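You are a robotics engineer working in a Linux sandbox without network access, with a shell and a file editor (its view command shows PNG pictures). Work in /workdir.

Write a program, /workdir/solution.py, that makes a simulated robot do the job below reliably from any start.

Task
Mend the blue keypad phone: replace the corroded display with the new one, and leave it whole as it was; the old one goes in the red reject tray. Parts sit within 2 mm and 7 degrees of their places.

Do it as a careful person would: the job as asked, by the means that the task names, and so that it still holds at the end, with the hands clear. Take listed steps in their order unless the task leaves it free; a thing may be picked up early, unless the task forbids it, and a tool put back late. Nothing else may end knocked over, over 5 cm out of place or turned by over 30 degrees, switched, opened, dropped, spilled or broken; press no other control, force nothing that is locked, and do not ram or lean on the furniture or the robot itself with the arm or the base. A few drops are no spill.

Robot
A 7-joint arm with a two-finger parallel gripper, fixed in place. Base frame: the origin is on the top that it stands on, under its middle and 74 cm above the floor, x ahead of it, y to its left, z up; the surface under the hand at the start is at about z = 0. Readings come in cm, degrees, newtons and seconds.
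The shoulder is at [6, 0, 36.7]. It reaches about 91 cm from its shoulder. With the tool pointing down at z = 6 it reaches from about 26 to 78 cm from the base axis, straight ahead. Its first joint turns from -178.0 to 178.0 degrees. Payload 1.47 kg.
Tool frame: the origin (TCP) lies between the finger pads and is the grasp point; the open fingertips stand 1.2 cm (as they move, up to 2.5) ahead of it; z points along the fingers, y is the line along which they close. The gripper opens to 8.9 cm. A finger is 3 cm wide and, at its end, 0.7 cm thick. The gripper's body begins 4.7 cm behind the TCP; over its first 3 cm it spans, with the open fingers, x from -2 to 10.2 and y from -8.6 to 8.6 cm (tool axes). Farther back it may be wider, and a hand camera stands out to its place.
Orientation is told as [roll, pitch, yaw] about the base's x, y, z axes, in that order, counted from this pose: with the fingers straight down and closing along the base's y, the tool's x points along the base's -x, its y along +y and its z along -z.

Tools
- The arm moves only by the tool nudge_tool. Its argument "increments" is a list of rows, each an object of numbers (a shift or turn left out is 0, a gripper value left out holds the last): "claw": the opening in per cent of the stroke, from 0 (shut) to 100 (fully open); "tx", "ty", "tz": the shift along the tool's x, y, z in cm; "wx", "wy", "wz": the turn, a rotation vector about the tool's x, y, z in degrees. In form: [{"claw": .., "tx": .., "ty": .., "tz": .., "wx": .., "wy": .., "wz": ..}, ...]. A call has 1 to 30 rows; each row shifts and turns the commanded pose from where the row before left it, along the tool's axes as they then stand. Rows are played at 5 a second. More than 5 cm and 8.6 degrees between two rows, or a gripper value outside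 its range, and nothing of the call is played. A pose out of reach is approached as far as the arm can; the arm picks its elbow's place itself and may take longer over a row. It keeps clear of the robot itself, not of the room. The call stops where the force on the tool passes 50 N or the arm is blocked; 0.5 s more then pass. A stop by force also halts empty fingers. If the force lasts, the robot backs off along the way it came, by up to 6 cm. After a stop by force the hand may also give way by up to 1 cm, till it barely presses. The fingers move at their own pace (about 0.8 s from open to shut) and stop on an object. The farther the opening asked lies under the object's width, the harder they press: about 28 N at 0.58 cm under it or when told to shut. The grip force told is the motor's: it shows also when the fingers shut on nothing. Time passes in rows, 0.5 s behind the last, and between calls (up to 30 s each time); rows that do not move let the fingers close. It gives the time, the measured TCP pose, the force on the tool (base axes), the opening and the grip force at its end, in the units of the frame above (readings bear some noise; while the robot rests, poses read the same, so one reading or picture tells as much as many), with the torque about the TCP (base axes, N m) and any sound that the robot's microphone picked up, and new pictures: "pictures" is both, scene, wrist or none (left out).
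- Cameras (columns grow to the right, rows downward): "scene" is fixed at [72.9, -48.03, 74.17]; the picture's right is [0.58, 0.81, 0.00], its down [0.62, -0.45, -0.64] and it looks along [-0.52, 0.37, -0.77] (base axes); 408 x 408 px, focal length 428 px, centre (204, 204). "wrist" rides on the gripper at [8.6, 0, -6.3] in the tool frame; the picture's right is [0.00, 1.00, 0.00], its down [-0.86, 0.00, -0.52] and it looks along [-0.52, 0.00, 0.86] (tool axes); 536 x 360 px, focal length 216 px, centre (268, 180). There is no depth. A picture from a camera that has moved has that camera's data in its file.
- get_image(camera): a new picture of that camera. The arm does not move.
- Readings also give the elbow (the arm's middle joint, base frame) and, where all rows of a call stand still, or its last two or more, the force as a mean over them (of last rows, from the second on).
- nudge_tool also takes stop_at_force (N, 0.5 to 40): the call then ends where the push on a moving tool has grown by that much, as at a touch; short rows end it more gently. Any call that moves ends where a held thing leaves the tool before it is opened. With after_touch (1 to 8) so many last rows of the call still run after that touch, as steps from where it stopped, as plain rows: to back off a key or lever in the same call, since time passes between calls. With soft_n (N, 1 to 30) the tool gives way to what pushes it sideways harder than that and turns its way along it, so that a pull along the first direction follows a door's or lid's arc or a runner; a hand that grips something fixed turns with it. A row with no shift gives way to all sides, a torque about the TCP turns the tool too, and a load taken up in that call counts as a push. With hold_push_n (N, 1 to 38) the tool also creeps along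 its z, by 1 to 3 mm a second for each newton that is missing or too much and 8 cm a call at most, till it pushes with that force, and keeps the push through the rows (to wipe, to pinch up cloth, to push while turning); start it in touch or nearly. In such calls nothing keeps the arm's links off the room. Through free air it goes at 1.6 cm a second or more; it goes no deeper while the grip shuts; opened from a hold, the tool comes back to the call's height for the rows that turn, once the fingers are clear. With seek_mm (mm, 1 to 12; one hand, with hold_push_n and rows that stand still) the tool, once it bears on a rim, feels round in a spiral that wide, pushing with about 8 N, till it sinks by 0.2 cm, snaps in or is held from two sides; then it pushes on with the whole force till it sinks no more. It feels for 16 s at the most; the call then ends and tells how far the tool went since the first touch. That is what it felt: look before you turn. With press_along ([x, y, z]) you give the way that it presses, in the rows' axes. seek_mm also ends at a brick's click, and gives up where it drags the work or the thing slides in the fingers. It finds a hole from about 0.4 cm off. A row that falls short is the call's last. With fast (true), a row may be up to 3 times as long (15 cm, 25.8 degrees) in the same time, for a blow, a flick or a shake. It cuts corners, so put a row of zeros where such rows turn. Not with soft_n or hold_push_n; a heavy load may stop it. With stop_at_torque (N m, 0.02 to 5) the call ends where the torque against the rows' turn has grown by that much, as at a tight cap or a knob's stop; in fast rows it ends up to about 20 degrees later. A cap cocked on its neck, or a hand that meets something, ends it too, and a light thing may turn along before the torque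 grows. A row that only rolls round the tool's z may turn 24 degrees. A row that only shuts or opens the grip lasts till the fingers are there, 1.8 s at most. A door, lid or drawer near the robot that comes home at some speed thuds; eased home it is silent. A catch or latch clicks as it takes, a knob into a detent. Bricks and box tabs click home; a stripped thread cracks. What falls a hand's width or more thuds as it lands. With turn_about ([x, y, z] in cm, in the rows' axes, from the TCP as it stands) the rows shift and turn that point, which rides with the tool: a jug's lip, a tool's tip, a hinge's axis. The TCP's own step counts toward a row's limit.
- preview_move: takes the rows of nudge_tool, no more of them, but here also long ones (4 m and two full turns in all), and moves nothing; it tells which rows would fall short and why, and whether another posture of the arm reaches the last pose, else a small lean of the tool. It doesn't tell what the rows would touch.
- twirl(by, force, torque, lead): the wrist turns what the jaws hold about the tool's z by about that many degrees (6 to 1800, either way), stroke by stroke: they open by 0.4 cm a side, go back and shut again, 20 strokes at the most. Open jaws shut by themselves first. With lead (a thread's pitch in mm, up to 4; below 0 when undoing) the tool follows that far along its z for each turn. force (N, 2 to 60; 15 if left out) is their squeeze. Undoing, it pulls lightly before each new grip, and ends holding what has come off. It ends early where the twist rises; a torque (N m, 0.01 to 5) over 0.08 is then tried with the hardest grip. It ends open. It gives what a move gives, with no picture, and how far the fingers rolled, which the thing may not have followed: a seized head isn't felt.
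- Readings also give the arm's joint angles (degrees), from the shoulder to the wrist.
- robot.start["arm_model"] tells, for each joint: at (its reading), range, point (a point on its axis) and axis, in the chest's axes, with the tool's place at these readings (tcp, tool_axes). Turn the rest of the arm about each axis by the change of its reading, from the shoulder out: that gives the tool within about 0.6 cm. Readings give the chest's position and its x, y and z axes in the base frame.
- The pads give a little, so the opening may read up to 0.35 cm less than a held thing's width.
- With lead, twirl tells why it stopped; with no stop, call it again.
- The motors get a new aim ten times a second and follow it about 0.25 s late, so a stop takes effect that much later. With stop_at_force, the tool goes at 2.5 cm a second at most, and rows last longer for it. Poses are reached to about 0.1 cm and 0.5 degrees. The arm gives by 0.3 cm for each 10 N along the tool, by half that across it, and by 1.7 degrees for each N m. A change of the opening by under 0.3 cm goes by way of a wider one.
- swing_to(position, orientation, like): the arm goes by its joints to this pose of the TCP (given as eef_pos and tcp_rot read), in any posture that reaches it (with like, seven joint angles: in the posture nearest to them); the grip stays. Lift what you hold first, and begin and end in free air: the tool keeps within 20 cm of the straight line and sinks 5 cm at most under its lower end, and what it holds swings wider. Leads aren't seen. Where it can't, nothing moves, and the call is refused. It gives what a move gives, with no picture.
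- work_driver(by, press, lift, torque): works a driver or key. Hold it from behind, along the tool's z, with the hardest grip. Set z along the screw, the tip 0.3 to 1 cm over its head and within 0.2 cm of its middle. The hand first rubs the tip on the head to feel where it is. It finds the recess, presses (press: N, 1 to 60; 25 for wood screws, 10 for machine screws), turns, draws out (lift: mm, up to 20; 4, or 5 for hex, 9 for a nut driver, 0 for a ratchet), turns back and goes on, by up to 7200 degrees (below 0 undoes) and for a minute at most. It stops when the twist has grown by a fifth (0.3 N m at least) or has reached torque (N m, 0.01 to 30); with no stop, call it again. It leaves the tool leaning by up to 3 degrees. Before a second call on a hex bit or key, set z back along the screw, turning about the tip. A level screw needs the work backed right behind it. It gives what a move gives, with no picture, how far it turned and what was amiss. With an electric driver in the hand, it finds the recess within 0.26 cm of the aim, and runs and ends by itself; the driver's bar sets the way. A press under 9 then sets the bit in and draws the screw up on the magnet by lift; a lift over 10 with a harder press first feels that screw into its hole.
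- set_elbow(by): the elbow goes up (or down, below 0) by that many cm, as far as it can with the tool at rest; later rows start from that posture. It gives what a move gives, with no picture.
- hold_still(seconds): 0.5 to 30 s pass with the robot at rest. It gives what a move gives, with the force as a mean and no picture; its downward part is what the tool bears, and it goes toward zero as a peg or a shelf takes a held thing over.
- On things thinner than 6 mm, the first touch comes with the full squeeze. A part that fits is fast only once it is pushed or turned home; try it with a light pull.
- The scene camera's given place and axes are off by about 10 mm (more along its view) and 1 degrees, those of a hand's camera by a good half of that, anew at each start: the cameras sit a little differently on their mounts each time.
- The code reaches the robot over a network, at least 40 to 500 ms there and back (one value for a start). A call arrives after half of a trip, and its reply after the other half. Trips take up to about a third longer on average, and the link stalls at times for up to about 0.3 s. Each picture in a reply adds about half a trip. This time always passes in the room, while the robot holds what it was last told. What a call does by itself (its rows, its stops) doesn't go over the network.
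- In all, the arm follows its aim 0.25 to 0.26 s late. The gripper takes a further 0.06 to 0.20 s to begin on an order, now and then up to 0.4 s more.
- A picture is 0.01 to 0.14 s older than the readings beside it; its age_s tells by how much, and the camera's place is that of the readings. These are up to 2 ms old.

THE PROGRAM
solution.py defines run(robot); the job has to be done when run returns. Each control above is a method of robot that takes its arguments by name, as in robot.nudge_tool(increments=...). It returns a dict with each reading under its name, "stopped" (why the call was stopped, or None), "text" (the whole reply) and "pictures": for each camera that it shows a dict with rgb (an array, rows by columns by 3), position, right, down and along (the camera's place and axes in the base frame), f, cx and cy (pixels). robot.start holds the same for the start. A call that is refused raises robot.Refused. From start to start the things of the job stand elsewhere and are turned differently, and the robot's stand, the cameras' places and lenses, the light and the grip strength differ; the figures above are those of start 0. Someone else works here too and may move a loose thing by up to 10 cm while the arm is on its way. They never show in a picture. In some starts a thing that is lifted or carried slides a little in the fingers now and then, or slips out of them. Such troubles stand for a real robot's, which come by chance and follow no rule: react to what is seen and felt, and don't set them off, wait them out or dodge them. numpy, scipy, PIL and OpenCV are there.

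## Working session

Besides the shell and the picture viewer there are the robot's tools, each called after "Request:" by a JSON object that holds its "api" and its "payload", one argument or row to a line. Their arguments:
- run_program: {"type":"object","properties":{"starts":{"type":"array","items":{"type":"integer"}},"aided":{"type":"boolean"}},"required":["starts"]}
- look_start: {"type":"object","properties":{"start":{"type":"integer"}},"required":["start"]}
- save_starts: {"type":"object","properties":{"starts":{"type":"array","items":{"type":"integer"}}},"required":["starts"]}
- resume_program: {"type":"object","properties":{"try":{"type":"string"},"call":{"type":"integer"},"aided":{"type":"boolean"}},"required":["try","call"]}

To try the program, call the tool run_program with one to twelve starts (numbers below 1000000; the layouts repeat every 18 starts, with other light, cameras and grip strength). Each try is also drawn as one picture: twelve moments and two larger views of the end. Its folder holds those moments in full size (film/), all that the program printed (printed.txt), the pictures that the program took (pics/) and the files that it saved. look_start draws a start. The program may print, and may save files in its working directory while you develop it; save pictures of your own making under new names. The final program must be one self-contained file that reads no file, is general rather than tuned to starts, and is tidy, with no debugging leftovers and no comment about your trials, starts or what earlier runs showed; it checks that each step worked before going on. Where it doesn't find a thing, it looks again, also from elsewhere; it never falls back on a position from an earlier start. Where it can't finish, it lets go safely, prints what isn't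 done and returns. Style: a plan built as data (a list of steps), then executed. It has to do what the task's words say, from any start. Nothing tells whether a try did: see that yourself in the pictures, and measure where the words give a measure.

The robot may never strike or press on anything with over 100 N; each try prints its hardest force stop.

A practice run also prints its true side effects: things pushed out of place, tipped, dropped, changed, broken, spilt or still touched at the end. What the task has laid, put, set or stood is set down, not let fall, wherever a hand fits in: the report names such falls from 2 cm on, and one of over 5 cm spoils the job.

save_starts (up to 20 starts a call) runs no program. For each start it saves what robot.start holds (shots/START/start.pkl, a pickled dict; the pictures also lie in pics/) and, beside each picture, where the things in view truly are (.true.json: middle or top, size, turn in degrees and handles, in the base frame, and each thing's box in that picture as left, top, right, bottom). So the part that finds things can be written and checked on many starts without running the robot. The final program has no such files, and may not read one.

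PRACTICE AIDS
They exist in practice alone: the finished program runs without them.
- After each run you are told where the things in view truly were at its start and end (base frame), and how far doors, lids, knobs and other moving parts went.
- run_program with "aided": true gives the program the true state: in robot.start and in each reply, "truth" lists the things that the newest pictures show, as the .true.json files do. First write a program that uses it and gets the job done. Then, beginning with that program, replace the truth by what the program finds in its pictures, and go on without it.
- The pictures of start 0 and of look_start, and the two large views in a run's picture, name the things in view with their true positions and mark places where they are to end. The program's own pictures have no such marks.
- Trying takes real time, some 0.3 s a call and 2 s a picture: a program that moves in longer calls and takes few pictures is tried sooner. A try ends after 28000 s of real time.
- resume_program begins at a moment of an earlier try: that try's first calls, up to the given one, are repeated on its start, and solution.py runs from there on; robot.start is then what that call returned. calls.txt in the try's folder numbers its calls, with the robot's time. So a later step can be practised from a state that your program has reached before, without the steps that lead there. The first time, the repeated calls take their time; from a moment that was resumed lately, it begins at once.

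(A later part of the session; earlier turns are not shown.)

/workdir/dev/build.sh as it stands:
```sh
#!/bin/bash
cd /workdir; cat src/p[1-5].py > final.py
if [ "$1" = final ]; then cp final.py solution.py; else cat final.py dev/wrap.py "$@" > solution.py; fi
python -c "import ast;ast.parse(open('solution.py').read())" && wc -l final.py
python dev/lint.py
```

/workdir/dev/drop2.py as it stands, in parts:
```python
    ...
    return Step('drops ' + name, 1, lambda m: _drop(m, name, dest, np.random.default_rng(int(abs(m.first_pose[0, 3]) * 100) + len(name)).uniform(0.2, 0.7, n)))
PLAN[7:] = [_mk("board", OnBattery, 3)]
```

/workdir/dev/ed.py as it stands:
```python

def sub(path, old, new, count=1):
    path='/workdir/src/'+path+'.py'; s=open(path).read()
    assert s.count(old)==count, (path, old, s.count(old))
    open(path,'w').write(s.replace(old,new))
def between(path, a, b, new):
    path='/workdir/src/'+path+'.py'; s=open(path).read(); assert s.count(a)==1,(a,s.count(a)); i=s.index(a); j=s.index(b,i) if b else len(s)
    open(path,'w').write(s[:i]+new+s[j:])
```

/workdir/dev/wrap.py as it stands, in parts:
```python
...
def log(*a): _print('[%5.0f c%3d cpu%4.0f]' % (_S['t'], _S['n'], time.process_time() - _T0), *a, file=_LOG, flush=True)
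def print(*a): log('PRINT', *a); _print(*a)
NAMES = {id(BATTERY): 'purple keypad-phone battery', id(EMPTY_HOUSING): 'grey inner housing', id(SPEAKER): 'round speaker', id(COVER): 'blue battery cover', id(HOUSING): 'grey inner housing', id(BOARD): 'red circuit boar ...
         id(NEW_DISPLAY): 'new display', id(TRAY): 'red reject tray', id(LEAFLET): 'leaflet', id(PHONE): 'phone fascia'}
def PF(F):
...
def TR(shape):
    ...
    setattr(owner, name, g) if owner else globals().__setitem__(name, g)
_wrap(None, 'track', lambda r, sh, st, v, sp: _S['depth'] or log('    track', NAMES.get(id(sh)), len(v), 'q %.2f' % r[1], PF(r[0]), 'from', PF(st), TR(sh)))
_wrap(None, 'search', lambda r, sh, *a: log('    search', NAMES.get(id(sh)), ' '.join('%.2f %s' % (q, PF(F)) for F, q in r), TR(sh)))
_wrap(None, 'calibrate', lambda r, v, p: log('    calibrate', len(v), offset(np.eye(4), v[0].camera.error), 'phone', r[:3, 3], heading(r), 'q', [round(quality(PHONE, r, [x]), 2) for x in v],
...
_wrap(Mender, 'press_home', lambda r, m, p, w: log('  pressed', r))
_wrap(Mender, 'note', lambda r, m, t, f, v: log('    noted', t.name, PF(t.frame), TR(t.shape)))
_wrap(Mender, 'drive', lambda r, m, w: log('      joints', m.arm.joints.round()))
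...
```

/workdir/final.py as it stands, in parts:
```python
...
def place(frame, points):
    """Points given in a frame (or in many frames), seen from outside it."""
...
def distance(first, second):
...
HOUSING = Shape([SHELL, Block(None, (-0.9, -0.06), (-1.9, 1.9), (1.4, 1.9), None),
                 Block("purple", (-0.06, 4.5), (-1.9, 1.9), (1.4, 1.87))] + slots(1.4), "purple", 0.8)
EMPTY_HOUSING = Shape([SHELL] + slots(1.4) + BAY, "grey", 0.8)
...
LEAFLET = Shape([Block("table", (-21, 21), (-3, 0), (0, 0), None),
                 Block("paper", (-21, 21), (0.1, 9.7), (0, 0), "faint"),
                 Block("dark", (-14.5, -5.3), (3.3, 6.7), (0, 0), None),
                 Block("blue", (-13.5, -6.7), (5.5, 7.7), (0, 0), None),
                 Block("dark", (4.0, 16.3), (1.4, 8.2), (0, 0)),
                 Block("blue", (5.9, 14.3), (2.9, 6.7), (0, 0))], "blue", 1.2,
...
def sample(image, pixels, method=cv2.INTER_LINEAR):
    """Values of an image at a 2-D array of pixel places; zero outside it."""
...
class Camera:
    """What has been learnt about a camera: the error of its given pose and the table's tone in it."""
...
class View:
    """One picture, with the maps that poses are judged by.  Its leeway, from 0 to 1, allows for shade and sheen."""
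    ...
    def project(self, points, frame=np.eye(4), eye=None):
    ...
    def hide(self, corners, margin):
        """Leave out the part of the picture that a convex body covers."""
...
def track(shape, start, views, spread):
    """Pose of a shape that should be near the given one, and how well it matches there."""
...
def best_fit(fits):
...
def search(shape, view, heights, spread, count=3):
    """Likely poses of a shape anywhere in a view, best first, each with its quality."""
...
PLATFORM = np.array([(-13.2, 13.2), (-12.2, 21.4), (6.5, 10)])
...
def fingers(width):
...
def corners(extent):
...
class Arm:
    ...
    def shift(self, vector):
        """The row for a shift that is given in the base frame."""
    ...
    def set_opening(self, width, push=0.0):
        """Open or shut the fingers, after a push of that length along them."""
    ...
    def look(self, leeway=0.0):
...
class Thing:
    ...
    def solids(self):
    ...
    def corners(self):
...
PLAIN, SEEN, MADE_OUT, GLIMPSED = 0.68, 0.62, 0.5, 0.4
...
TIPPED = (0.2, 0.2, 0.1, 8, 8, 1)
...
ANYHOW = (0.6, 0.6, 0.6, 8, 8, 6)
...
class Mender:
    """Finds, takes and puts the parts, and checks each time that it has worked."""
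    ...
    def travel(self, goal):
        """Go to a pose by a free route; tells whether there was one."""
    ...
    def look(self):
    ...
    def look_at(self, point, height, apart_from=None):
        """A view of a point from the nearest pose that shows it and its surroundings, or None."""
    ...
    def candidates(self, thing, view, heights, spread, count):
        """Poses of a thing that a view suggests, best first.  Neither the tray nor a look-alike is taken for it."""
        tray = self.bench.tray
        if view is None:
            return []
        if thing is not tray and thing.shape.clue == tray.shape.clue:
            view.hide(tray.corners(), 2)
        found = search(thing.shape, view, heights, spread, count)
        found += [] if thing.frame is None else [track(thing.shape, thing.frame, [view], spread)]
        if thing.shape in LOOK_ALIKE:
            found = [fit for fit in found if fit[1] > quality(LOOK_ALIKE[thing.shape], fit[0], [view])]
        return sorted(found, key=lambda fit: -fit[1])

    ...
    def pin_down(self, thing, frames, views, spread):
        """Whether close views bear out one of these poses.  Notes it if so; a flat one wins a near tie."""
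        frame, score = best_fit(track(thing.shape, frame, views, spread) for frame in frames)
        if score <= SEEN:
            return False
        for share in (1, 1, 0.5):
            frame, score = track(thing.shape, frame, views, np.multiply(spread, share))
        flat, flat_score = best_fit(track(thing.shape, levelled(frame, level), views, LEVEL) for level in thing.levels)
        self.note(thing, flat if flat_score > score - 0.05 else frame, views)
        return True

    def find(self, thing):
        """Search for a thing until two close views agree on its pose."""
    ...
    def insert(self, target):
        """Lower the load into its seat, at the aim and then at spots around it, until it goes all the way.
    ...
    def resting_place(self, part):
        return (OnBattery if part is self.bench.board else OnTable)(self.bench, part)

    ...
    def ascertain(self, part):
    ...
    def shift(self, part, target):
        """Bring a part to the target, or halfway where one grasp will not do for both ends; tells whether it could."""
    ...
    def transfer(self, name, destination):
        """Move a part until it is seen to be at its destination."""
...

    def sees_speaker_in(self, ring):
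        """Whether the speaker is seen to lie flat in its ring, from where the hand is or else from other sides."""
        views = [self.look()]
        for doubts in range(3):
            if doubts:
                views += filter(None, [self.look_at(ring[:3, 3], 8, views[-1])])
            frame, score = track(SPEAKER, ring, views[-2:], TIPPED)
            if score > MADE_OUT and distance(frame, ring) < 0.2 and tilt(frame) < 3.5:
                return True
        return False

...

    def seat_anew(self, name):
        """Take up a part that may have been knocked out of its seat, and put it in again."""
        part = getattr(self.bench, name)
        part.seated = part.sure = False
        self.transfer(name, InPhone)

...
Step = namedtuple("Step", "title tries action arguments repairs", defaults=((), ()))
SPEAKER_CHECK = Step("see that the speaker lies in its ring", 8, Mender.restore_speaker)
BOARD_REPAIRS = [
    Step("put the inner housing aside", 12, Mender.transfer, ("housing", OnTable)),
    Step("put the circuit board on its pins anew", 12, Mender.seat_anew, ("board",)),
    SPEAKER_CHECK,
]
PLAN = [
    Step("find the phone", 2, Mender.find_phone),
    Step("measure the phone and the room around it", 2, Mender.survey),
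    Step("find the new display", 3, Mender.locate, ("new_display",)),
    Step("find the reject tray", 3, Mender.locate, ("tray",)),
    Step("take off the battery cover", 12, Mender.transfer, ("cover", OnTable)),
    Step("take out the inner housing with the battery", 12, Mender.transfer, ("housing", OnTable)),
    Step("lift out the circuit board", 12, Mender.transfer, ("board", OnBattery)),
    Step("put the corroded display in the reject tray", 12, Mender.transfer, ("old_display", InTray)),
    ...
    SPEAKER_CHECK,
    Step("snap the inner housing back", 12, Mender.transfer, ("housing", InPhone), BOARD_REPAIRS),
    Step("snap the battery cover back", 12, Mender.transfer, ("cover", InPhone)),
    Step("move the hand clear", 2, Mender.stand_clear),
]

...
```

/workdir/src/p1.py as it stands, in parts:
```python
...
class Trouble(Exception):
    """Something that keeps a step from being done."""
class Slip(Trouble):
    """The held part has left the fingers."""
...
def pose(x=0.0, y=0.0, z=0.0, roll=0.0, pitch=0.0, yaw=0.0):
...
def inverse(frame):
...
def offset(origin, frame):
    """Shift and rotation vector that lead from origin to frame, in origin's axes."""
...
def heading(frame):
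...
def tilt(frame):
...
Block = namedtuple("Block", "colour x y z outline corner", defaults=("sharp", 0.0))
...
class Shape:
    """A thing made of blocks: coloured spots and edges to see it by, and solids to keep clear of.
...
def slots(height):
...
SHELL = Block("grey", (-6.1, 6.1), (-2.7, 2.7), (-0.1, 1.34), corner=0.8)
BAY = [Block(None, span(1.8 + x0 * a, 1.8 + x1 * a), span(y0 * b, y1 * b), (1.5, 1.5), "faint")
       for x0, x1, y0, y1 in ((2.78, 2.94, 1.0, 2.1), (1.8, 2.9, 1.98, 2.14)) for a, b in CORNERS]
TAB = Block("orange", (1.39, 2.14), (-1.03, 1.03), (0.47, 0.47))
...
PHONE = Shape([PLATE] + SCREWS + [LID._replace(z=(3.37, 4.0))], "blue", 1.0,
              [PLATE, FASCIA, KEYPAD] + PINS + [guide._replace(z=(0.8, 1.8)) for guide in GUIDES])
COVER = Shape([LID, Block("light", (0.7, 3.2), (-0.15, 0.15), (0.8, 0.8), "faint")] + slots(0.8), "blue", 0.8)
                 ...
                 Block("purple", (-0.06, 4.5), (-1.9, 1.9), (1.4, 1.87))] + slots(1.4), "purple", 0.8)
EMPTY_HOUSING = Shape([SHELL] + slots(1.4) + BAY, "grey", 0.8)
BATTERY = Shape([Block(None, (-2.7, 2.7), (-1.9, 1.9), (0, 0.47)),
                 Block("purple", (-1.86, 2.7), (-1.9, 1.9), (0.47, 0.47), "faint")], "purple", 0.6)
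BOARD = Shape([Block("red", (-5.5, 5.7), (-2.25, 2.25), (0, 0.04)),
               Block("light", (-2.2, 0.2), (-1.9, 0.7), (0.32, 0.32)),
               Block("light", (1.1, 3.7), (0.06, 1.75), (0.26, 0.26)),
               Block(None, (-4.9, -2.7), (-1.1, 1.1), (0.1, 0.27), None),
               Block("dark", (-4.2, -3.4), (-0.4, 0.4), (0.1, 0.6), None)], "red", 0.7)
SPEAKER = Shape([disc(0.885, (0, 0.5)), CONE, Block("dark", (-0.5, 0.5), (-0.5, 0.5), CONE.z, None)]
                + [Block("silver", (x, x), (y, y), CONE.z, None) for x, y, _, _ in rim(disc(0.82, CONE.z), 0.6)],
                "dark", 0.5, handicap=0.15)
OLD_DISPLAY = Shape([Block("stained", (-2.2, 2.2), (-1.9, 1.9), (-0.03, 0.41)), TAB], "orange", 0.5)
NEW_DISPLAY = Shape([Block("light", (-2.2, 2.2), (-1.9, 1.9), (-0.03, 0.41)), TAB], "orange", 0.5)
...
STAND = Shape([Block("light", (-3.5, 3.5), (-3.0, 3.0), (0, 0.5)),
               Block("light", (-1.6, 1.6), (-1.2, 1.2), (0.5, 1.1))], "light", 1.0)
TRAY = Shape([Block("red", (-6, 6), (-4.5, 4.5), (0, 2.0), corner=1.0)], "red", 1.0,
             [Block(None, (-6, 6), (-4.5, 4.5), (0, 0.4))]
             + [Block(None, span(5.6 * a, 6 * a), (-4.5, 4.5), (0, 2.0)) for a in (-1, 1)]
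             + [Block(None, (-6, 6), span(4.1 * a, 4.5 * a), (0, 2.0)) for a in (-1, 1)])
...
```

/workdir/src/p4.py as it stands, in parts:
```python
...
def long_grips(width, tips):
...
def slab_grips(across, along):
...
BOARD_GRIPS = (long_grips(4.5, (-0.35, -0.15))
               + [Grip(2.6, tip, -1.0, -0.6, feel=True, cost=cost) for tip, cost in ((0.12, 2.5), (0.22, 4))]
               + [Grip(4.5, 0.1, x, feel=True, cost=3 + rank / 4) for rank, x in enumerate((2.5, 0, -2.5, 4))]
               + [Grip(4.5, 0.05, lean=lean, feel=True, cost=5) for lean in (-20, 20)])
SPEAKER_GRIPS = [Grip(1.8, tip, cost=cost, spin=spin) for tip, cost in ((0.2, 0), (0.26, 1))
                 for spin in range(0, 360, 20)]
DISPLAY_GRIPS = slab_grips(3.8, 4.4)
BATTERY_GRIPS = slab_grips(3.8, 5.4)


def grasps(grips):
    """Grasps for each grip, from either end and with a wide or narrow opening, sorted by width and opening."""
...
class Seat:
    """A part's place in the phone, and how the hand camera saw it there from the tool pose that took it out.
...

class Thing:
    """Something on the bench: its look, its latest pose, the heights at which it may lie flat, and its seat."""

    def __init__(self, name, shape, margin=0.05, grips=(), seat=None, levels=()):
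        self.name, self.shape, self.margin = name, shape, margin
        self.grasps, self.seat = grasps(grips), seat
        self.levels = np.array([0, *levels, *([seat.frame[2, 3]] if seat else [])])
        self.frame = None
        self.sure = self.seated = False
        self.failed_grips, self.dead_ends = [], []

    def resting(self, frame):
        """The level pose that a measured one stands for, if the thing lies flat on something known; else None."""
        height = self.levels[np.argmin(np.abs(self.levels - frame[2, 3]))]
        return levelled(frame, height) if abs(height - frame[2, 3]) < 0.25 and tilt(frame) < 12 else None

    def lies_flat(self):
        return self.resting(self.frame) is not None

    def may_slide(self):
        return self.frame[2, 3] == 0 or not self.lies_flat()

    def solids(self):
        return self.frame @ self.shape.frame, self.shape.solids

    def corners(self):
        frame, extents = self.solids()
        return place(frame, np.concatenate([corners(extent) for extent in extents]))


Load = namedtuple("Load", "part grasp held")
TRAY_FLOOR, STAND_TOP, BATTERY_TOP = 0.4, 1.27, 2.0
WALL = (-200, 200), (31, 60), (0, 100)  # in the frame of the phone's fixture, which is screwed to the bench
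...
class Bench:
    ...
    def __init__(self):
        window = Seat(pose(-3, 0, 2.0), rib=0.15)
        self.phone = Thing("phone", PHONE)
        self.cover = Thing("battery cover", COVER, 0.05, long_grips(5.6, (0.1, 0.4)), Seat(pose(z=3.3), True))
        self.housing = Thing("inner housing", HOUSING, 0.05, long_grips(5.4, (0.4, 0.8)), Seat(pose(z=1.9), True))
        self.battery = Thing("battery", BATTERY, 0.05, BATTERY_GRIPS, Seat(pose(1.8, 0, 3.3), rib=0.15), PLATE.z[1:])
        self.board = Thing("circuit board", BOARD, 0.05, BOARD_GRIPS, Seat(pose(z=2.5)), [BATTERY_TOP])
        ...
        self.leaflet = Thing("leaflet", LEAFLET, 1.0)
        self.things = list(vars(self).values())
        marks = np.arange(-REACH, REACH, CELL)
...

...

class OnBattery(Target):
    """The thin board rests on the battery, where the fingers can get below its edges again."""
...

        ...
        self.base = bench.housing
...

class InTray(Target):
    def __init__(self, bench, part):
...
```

```bash
cd /workdir; cat > dev/t60.py <<'EOF'
import sys, glob, pickle
sys.path.insert(0, '/workdir')
from final import *
from PIL import Image
np.set_printoptions(precision=2, suppress=True, linewidth=200)
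def load(f, leeway=0.35):
    d = pickle.load(open(f, 'rb')); c = Camera(); c.error, c.table = d['error'], d['table']
    v = View(d['pic'], c, leeway)
    if d['pic']['rgb'].shape[1] != 536: return None, d
    v.hide(corners(PLATFORM + [-0.8, 0.8]), 2)
    for e in fingers(d['width']): v.hide(place(d['pose'], corners(e)), 4)
    if d['things']['leaflet'] is not None: v.hide(place(d['things']['leaflet'] @ LEAFLET.frame, corners(LEAFLET.solids[0])), 2)
    d['T'] = {t['name']: t for t in d['truth'] or []}
    return v, d
if __name__ == '__main__':
    rows = []
    for run in ('077_start12', '077_start16', '077_start6'):
        full, empty = [], []
        for f in sorted(glob.glob(f'runs/{run}/*.pkl')):
            v, d = load(f)
            if v is None or d['things']['phone'] is None: continue
            h, b = d['T'].get('grey inner housing'), d['T'].get('purple keypad-phone battery')
            c = d['things']['battery cover']
            if not h or h['centre'][2] < 2.5 or c is None or c[2, 3] > 1: continue
            P = d['things']['phone']
            if distance(v.frame, P) > 19: continue
            isin = b and b['centre'][2] > 3
            z = 3.8 if isin else 3.45
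            g = np.dstack([*np.meshgrid(np.arange(-6.5, 6.5, 0.02), np.arange(-3, 3, 0.02))]); g = np.dstack([g, np.full(g.shape[:2], z)])
            px = v.project(g.reshape(-1, 3), P).reshape(*g.shape[:2], 2)
            im = sample(np.float32(d['pic']['rgb']), px, cv2.INTER_CUBIC); im[sample(v.open, px) < 0.9] = np.nan
            (full if isin else empty).append(im)
        print(run, len(full), len(empty))
        rows.append(np.hstack([np.nanmedian(x, axis=0) for x in (full, empty)]))
    im = np.clip(np.nan_to_num(np.vstack(rows[:2])) * 1.3, 0, 255).astype(np.uint8)
    for r in range(2):
      for k in range(2):
        for p in (HOUSING if k == 0 else EMPTY_HOUSING).edges:
            if p[2] > 1.45: cv2.circle(im, (int((p[0] + 6.5) / .02) + 650 * k, int((p[1] + 3) / .02) + 300 * r), 1, (0, 255, 0), -1)
    Image.fromarray(im).save('/tmp/m.png')
EOF
python dev/t60.py 2>&1 | grep -v Warn
```

```text
077_start12 7 9
077_start16 7 11
077_start6 4 3
```

View /tmp/m.png

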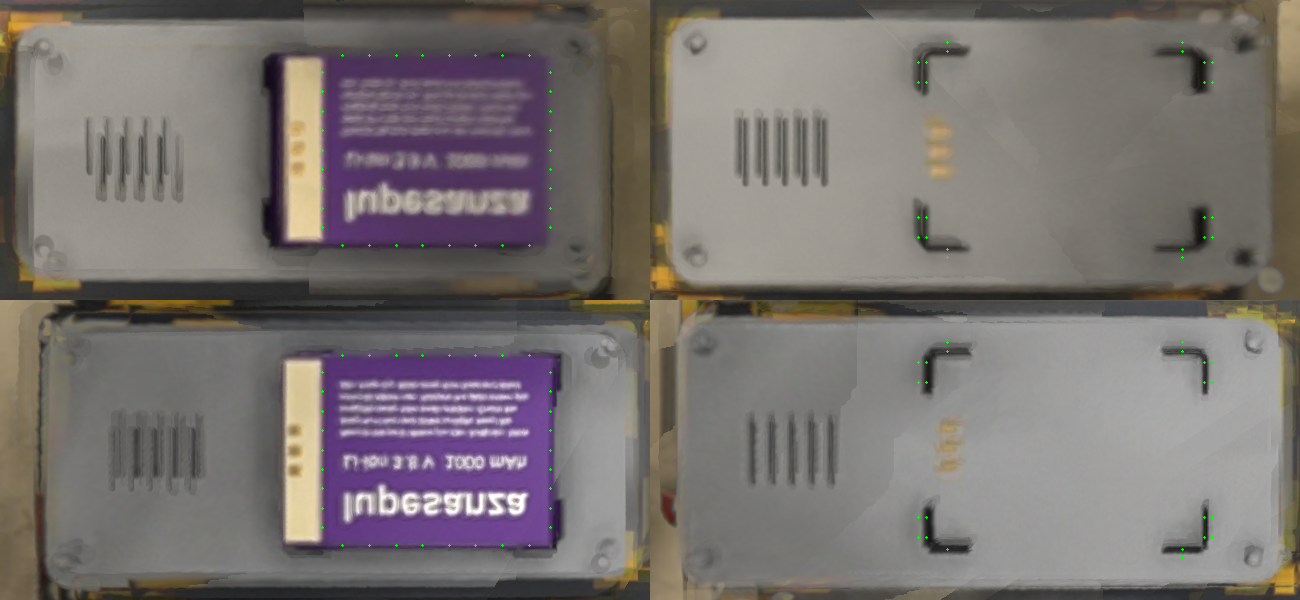

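```bash
cd /workdir/dev; cat > /tmp/e.py <<'EOF'
from ed import *
sub('p1', '''(1.5, 1.5), "faint")
       for x0, x1, y0, y1 in ((2.78, 2.94, 1.0, 2.1), (1.8, 2.9, 1.98, 2.14))''', '''(1.4, 1.6), "faint")
       for x0, x1, y0, y1 in ((2.72, 2.86, 1.1, 2.06), (1.9, 2.86, 1.92, 2.06))''')
sub('p1', '''EMPTY_HOUSING = Shape([SHELL] + slots(1.4) + BAY, "grey", 0.8)''', '''EMPTY_HOUSING = Shape([SHELL] + slots(1.4) + BAY, "grey", 0.8, handicap=0.1)''')
between('p1', 'BATTERY = Shape(', 'BOARD = Shape', '''BATTERY = Shape([Block(None, (-2.7, 2.7), (-1.9, 1.9), (0, 0.47)),
                 Block(None, (-1.87, -1.86), (-1.9, 1.9), (0.47, 0.47)),
                 Block("purple", (-1.86, 2.7), (-1.9, 1.9), (0.47, 0.47), None)], "purple", 0.6)
''')
between('p4', 'class Thing:', '    def resting(', '''class Thing:
    """Something on the bench: the shapes it may have, its latest pose, its seat, and where it may lie flat.

    A part that is hard to grip on the table, or in the way there, has a base: another part on which it is laid.
    """

    def __init__(self, name, shapes, margin=0.05, grips=(), seat=None, ledges=(), base=None):
        self.name, self.shapes, self.shape, self.margin = name, shapes, shapes[0], margin
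        self.grasps, self.seat, self.base = grasps(grips), seat, base
        self.ledges = [0, *ledges, *([seat.frame[2, 3]] if seat else [])]
        self.frame = None
        self.sure = self.seated = False
        self.failed_grips, self.dead_ends = [], []

    @property
    def levels(self):
        return np.array(self.ledges + ([self.base.perch()[2, 3]] if self.base else []))

    def perch(self):
        """Where another part rests on this one when it lies on the table."""
        return pose(1.8, 0, self.shape.solids[:, 2, 1].max() + 0.1)

''')
sub('p4', 'TRAY_FLOOR, STAND_TOP, BATTERY_TOP = 0.4, 1.27, 2.0', 'TRAY_FLOOR, PLATE_TOP, STAND_TOP = 0.4, 0.7, 1.27')
between('p4', '        self.phone = Thing(', '        self.things =', '''        self.phone = Thing("phone", [PHONE])
        self.cover = Thing("battery cover", [COVER], grips=long_grips(5.6, (0.1, 0.4)), seat=Seat(pose(z=3.3), True))
        self.battery = Thing("battery", [BATTERY], grips=slab_grips(3.8, 5.4),
                             seat=Seat(pose(1.8, 0, 3.3)), ledges=[PLATE_TOP], base=self.cover)
        self.housing = Thing("inner housing", [HOUSING, EMPTY_HOUSING], grips=long_grips(5.4, (0.4, 0.8)),
                             seat=Seat(pose(z=1.9), True))
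        self.board = Thing("circuit board", [BOARD], grips=BOARD_GRIPS, seat=Seat(pose(z=2.5)), base=self.housing)
        self.speaker = Thing("speaker", [SPEAKER], grips=SPEAKER_GRIPS,
                             seat=Seat(pose(-3.8, 0, 2.6), rib=0.27), ledges=[PLATE_TOP])
        self.old_display = Thing("corroded display", [OLD_DISPLAY], grips=slab_grips(3.8, 4.4),
                                 seat=window, ledges=[TRAY_FLOOR])
        self.new_display = Thing("new display", [NEW_DISPLAY], grips=slab_grips(3.8, 4.4),
                                 seat=window, ledges=[STAND_TOP])
        self.stand = Thing("display stand", [STAND], margin=0.1)
        self.tray = Thing("reject tray", [TRAY], margin=0.3)
        self.leaflet = Thing("leaflet", [LEAFLET], margin=1.0)
''')
sub('p4', '''DISPLAY_GRIPS = slab_grips(3.8, 4.4)
BATTERY_GRIPS = slab_grips(3.8, 5.4)
''', '')
between('p4', 'class OnBattery(Target):', 'class InTray', '''class OnBase(Target):
    """On top of another part, where the fingers can get below the edges of a thin one."""

    def __init__(self, bench, part):
        super().__init__(bench, part)
        self.base = part.base

    def goals(self):
        return np.array([self.base.frame @ self.base.perch() @ pose(yaw=yaw) for yaw in (0, 180)])

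    def reached(self):
        x, y, z = offset(self.goals()[0], self.part.frame)[:3]
        return abs(x) < 1.5 and abs(y) < 1.0 and abs(z) < 0.3 and tilt(self.part.frame) < 3


''')
sub('p5', '''        found = search(thing.shape, view, heights, spread, count)
''', '''        found = [fit for shape in thing.shapes for fit in search(shape, view, heights, spread, count)]
''')
sub('p5', '''        frame, score = best_fit(track(thing.shape, frame, views, spread) for frame in frames)
        if score <= SEEN:
            return False
''', '''        frame, score, shape = best_fit((*track(shape, frame, views, spread), shape)
                                       for shape in thing.shapes for frame in frames)
        if score <= SEEN:
            return False
        thing.shape = shape
''')
sub('p5', '(OnBattery if part is self.bench.board else OnTable)', '(OnBase if part.base else OnTable)')
between('p5', '    def sees_speaker_in', '    def seat_anew', '''    def sees_in_seat(self, part):
        """Whether a part is seen to lie flat in its seat, from where the hand is or else from other sides."""
        views, seat = [self.look()], part.seat.seen
        for doubts in range(3):
            if doubts:
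                views += filter(None, [self.look_at(seat[:3, 3], 8, views[-1])])
            frame, score = track(part.shape, seat, views[-2:], TIPPED)
            if score > MADE_OUT and distance(frame, seat) < 0.2 and tilt(frame) < 3.5:
                return True
        return False

    def restore(self, name, holder_name):
        """Put a part that lies loose in another back into it, by way of its resting place, if it has jumped out."""
        part, holder = getattr(self.bench, name), getattr(self.bench, holder_name).seat
        part.seat.seen, part.seat.tool = holder.seen @ inverse(holder.frame) @ part.seat.frame, holder.tool
        for _ in range(4):
            if self.sees_in_seat(part):
                return
            part.seated = part.sure = False
            part.frame = part.seat.seen if part.frame is None else part.frame
            self.transfer(name, type(self.resting_place(part)))
            self.transfer(name, InPhone)
        raise Trouble(f"the {name} does not stay in its seat")

    def gather_battery(self):
        """Get the battery out of the way if it has fallen out of the housing, and can be seen and gripped."""
        housing, battery = self.bench.housing, self.bench.battery
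        self.ascertain(housing)
        with contextlib.suppress(Lost):
            if housing.shape is EMPTY_HOUSING:
                self.find(battery)
                if not self.resting_place(battery).reached():
                    self.shift(battery, self.resting_place(battery))

''')
between('p5', 'SPEAKER_CHECK = ', 'PLAN = [', '''SPEAKER_CHECK = Step("see that the speaker lies in its ring", 8, Mender.restore, ("speaker", "board"))
BATTERY_RESCUE = Step("pick up the battery if it has fallen out", 8, Mender.gather_battery)
HOUSING_OUT = Step("take out the inner housing", 12, Mender.transfer, ("housing", OnTable), [BATTERY_RESCUE])
BOARD_ANEW = Step("put the circuit board on its pins anew", 12, Mender.seat_anew, ("board",))
''')
sub('p5', '''    Step("take out the inner housing with the battery", 12, Mender.transfer, ("housing", OnTable)),''', '    HOUSING_OUT,')
sub('p5', '("board", OnBattery)', '("board", OnBase)')
sub('p5', '''("housing", InPhone), BOARD_REPAIRS),
''', '''("housing", InPhone),
         [BATTERY_RESCUE, HOUSING_OUT, BOARD_ANEW, SPEAKER_CHECK]),
    Step("see that the battery lies in its bay", 8, Mender.restore, ("battery", "housing")),
''')
EOF
PYTHONPATH=. python /tmp/e.py
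sed -i "s/_wrap(Mender, 'sees_speaker_in'.*/_wrap(Mender, 'sees_in_seat', lambda r, m, p: log('  in seat', p.name, r, TR(p.shape)))/" wrap.py
sed -i "s/log('    noted', t.name,/log('    noted', t.name, 'EMPTY' * (t.shape is EMPTY_HOUSING),/; s/log('    search', NAMES.get(id(sh)),/log('    search', NAMES.get(id(sh)), 'EMPTY' * (sh is EMPTY_HOUSING),/;  s/log('    track', NAMES.get(id(sh)),/log('    track', NAMES.get(id(sh)), 'EMPTY' * (sh is EMPTY_HOUSING),/" wrap.py; sed -i 's/OnBattery/OnBase/' drop2.py
cd ..; dev/build.sh
cat > dev/t61.py <<'EOF'
from t60 import *
import json
from multiprocessing import Pool
H = (0, 0.6, 1.3, 2.0, 2.7, 3.5)
def one(f):
    v, d = load(f)
    if v is None or d['things']['phone'] is None or d['load']: return
    h, b, bd, c = (d['T'].get(k) for k in ('grey inner housing', 'purple keypad-phone battery', 'red circuit board', 'blue battery cover'))
    cov = d['things']['battery cover']
    if cov is None or cov[2, 3] > 1: return
    state = 'none' if not h else 'board' if bd and np.linalg.norm(np.subtract(bd['centre'], h['centre'])[:2]) < 4 and bd['centre'][2] > h['centre'][2] + .3 else 'full' if b and np.linalg.norm(np.subtract(b['centre'], h['centre'])) < 3 else 'empty'
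    out = []
    for S in (HOUSING, EMPTY_HOUSING):
        r = search(S, v, H, ANYHOW, 3)
        good = lambda F: h and np.linalg.norm(F[:2, 3] - h['centre'][:2]) < 1.2 and abs((heading(F) - h['yaw'] + 180) % 360 - 180) < 10
        out += [max([q for F, q in r if good(F)], default=0), max([q for F, q in r if not good(F)], default=0)]
    return state, f[5:], round(np.linalg.norm(v.frame[:3, 3] - h['centre'])) if h else 0, np.array(out)
if __name__ == '__main__':
    fs = sorted(glob.glob('runs/077_*/*.pkl')) + sorted(glob.glob('runs/073_*/*.pkl'))[::4]
    R = [r for r in Pool(8).map(one, fs) if r]
    for s in ('full', 'empty', 'board', 'none'):
        for near in (1, 0):
            A = np.array([r[3] for r in R if r[0] == s and (r[2] < 19) == near])
            if len(A): print(s, 'near' * near, len(A), '\n', np.percentile(A, (0, 15, 50, 85, 100), axis=0).T)
    pickle.dump(R, open('/tmp/R.pkl', 'wb'))
EOF
nproc; cd /workdir; time OMP_NUM_THREADS=1 PYTHONPATH=dev python dev/t61.py
```

```text
1839 final.py
2Traceback (most recent call last):
  File "/workdir/dev/t61.py", line 1, in <module>
    from t60 import *
  File "/workdir/dev/t60.py", line 3, in <module>
    from final import *
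  File "/workdir/final.py", line 10, in <module>
    import cv2
ModuleNotFoundError: No module named 'cv2'

real	0m0.068s
user	0m0.061s
sys	0m0.004s
```

```bash
cd /workdir; sed -i 's/Pool(8)/Pool(2)/' dev/t61.py; time OMP_NUM_THREADS=1 python dev/t61.py
```

```text
full near 42 
 [[0.   0.92 0.99 1.08 1.16]
 [0.48 0.57 0.67 0.73 0.91]
 [0.   0.   0.   0.   0.  ]
 [0.42 0.53 0.64 0.75 1.07]]
full  9 
 [[0.   1.03 1.08 1.09 1.13]
 [0.61 0.64 0.79 0.87 0.91]
 [0.   0.   0.   0.   0.  ]
 [0.38 0.54 0.62 0.96 1.13]]
empty near 40 
 [[0.   0.   0.   0.   0.  ]
 [0.   0.36 0.53 0.64 0.76]
 [0.   0.   0.87 1.   1.11]
 [0.53 0.62 0.69 0.81 0.93]]
empty  28 
 [[0.   0.   0.   0.   0.  ]
 [0.   0.   0.   0.5  0.64]
 [0.   0.   0.   0.   0.  ]
 [0.4  0.49 0.57 0.77 0.99]]
board near 16 
 [[0.   0.   0.   0.   0.  ]
 [0.   0.   0.   0.39 0.67]
 [0.   0.   0.   0.   0.  ]
 [0.16 0.52 0.62 0.73 0.83]]
board  16 
 [[0.   0.   0.   0.   0.  ]
 [0.   0.   0.   0.45 0.58]
 [0.   0.   0.   0.   0.  ]
 [0.38 0.58 0.69 0.83 0.85]]
real	0m38.792s
user	1m11.238s
sys	0m3.877s
```

```bash
cd /workdir; cat > dev/drop3.py <<'EOF'

# practice only: let the housing go over the phone's edge, then see whether the recovery copes
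_D = dict(n=0)
_carry = Mender.carry
def carry(m, target):
    part = m.load.part
    if _D['n'] and part is m.bench.housing:
        _D['n'] -= 1
        rng = np.random.default_rng(int(abs(m.scene_view.frame[0, 3]) * 1000))
        spot = m.bench.phone.frame @ pose(rng.uniform(-1.5, 1.5), -rng.uniform(3.2, 4.6), 2.6, yaw=rng.uniform(-4, 4))
        over = m.bench.over(spot @ inverse(m.load.held), m.load)
        if over is not None and m.travel(over):
            m.arm.set_opening(7.0)
            print('DROPPED', PF(m.arm.pose @ m.load.held))
            m.look(); print(TR(HOUSING), TR(BATTERY))
            raise Slip('practice drop')
    return _carry(m, target)
Mender.carry = carry
_P = _print
def print(*a):
    log('PRINT', *a)
    if not a[0].startswith('Done'): _P(*a)
def arm_it(m): _D['n'] = 1
PLAN[5:] = [Step('arm', 1, arm_it), PLAN[5]._replace(tries=6), BOARD_ANEW, *PLAN[10:]]
EOF
dev/build.sh dev/drop3.py
```

```text
1839 final.py
```

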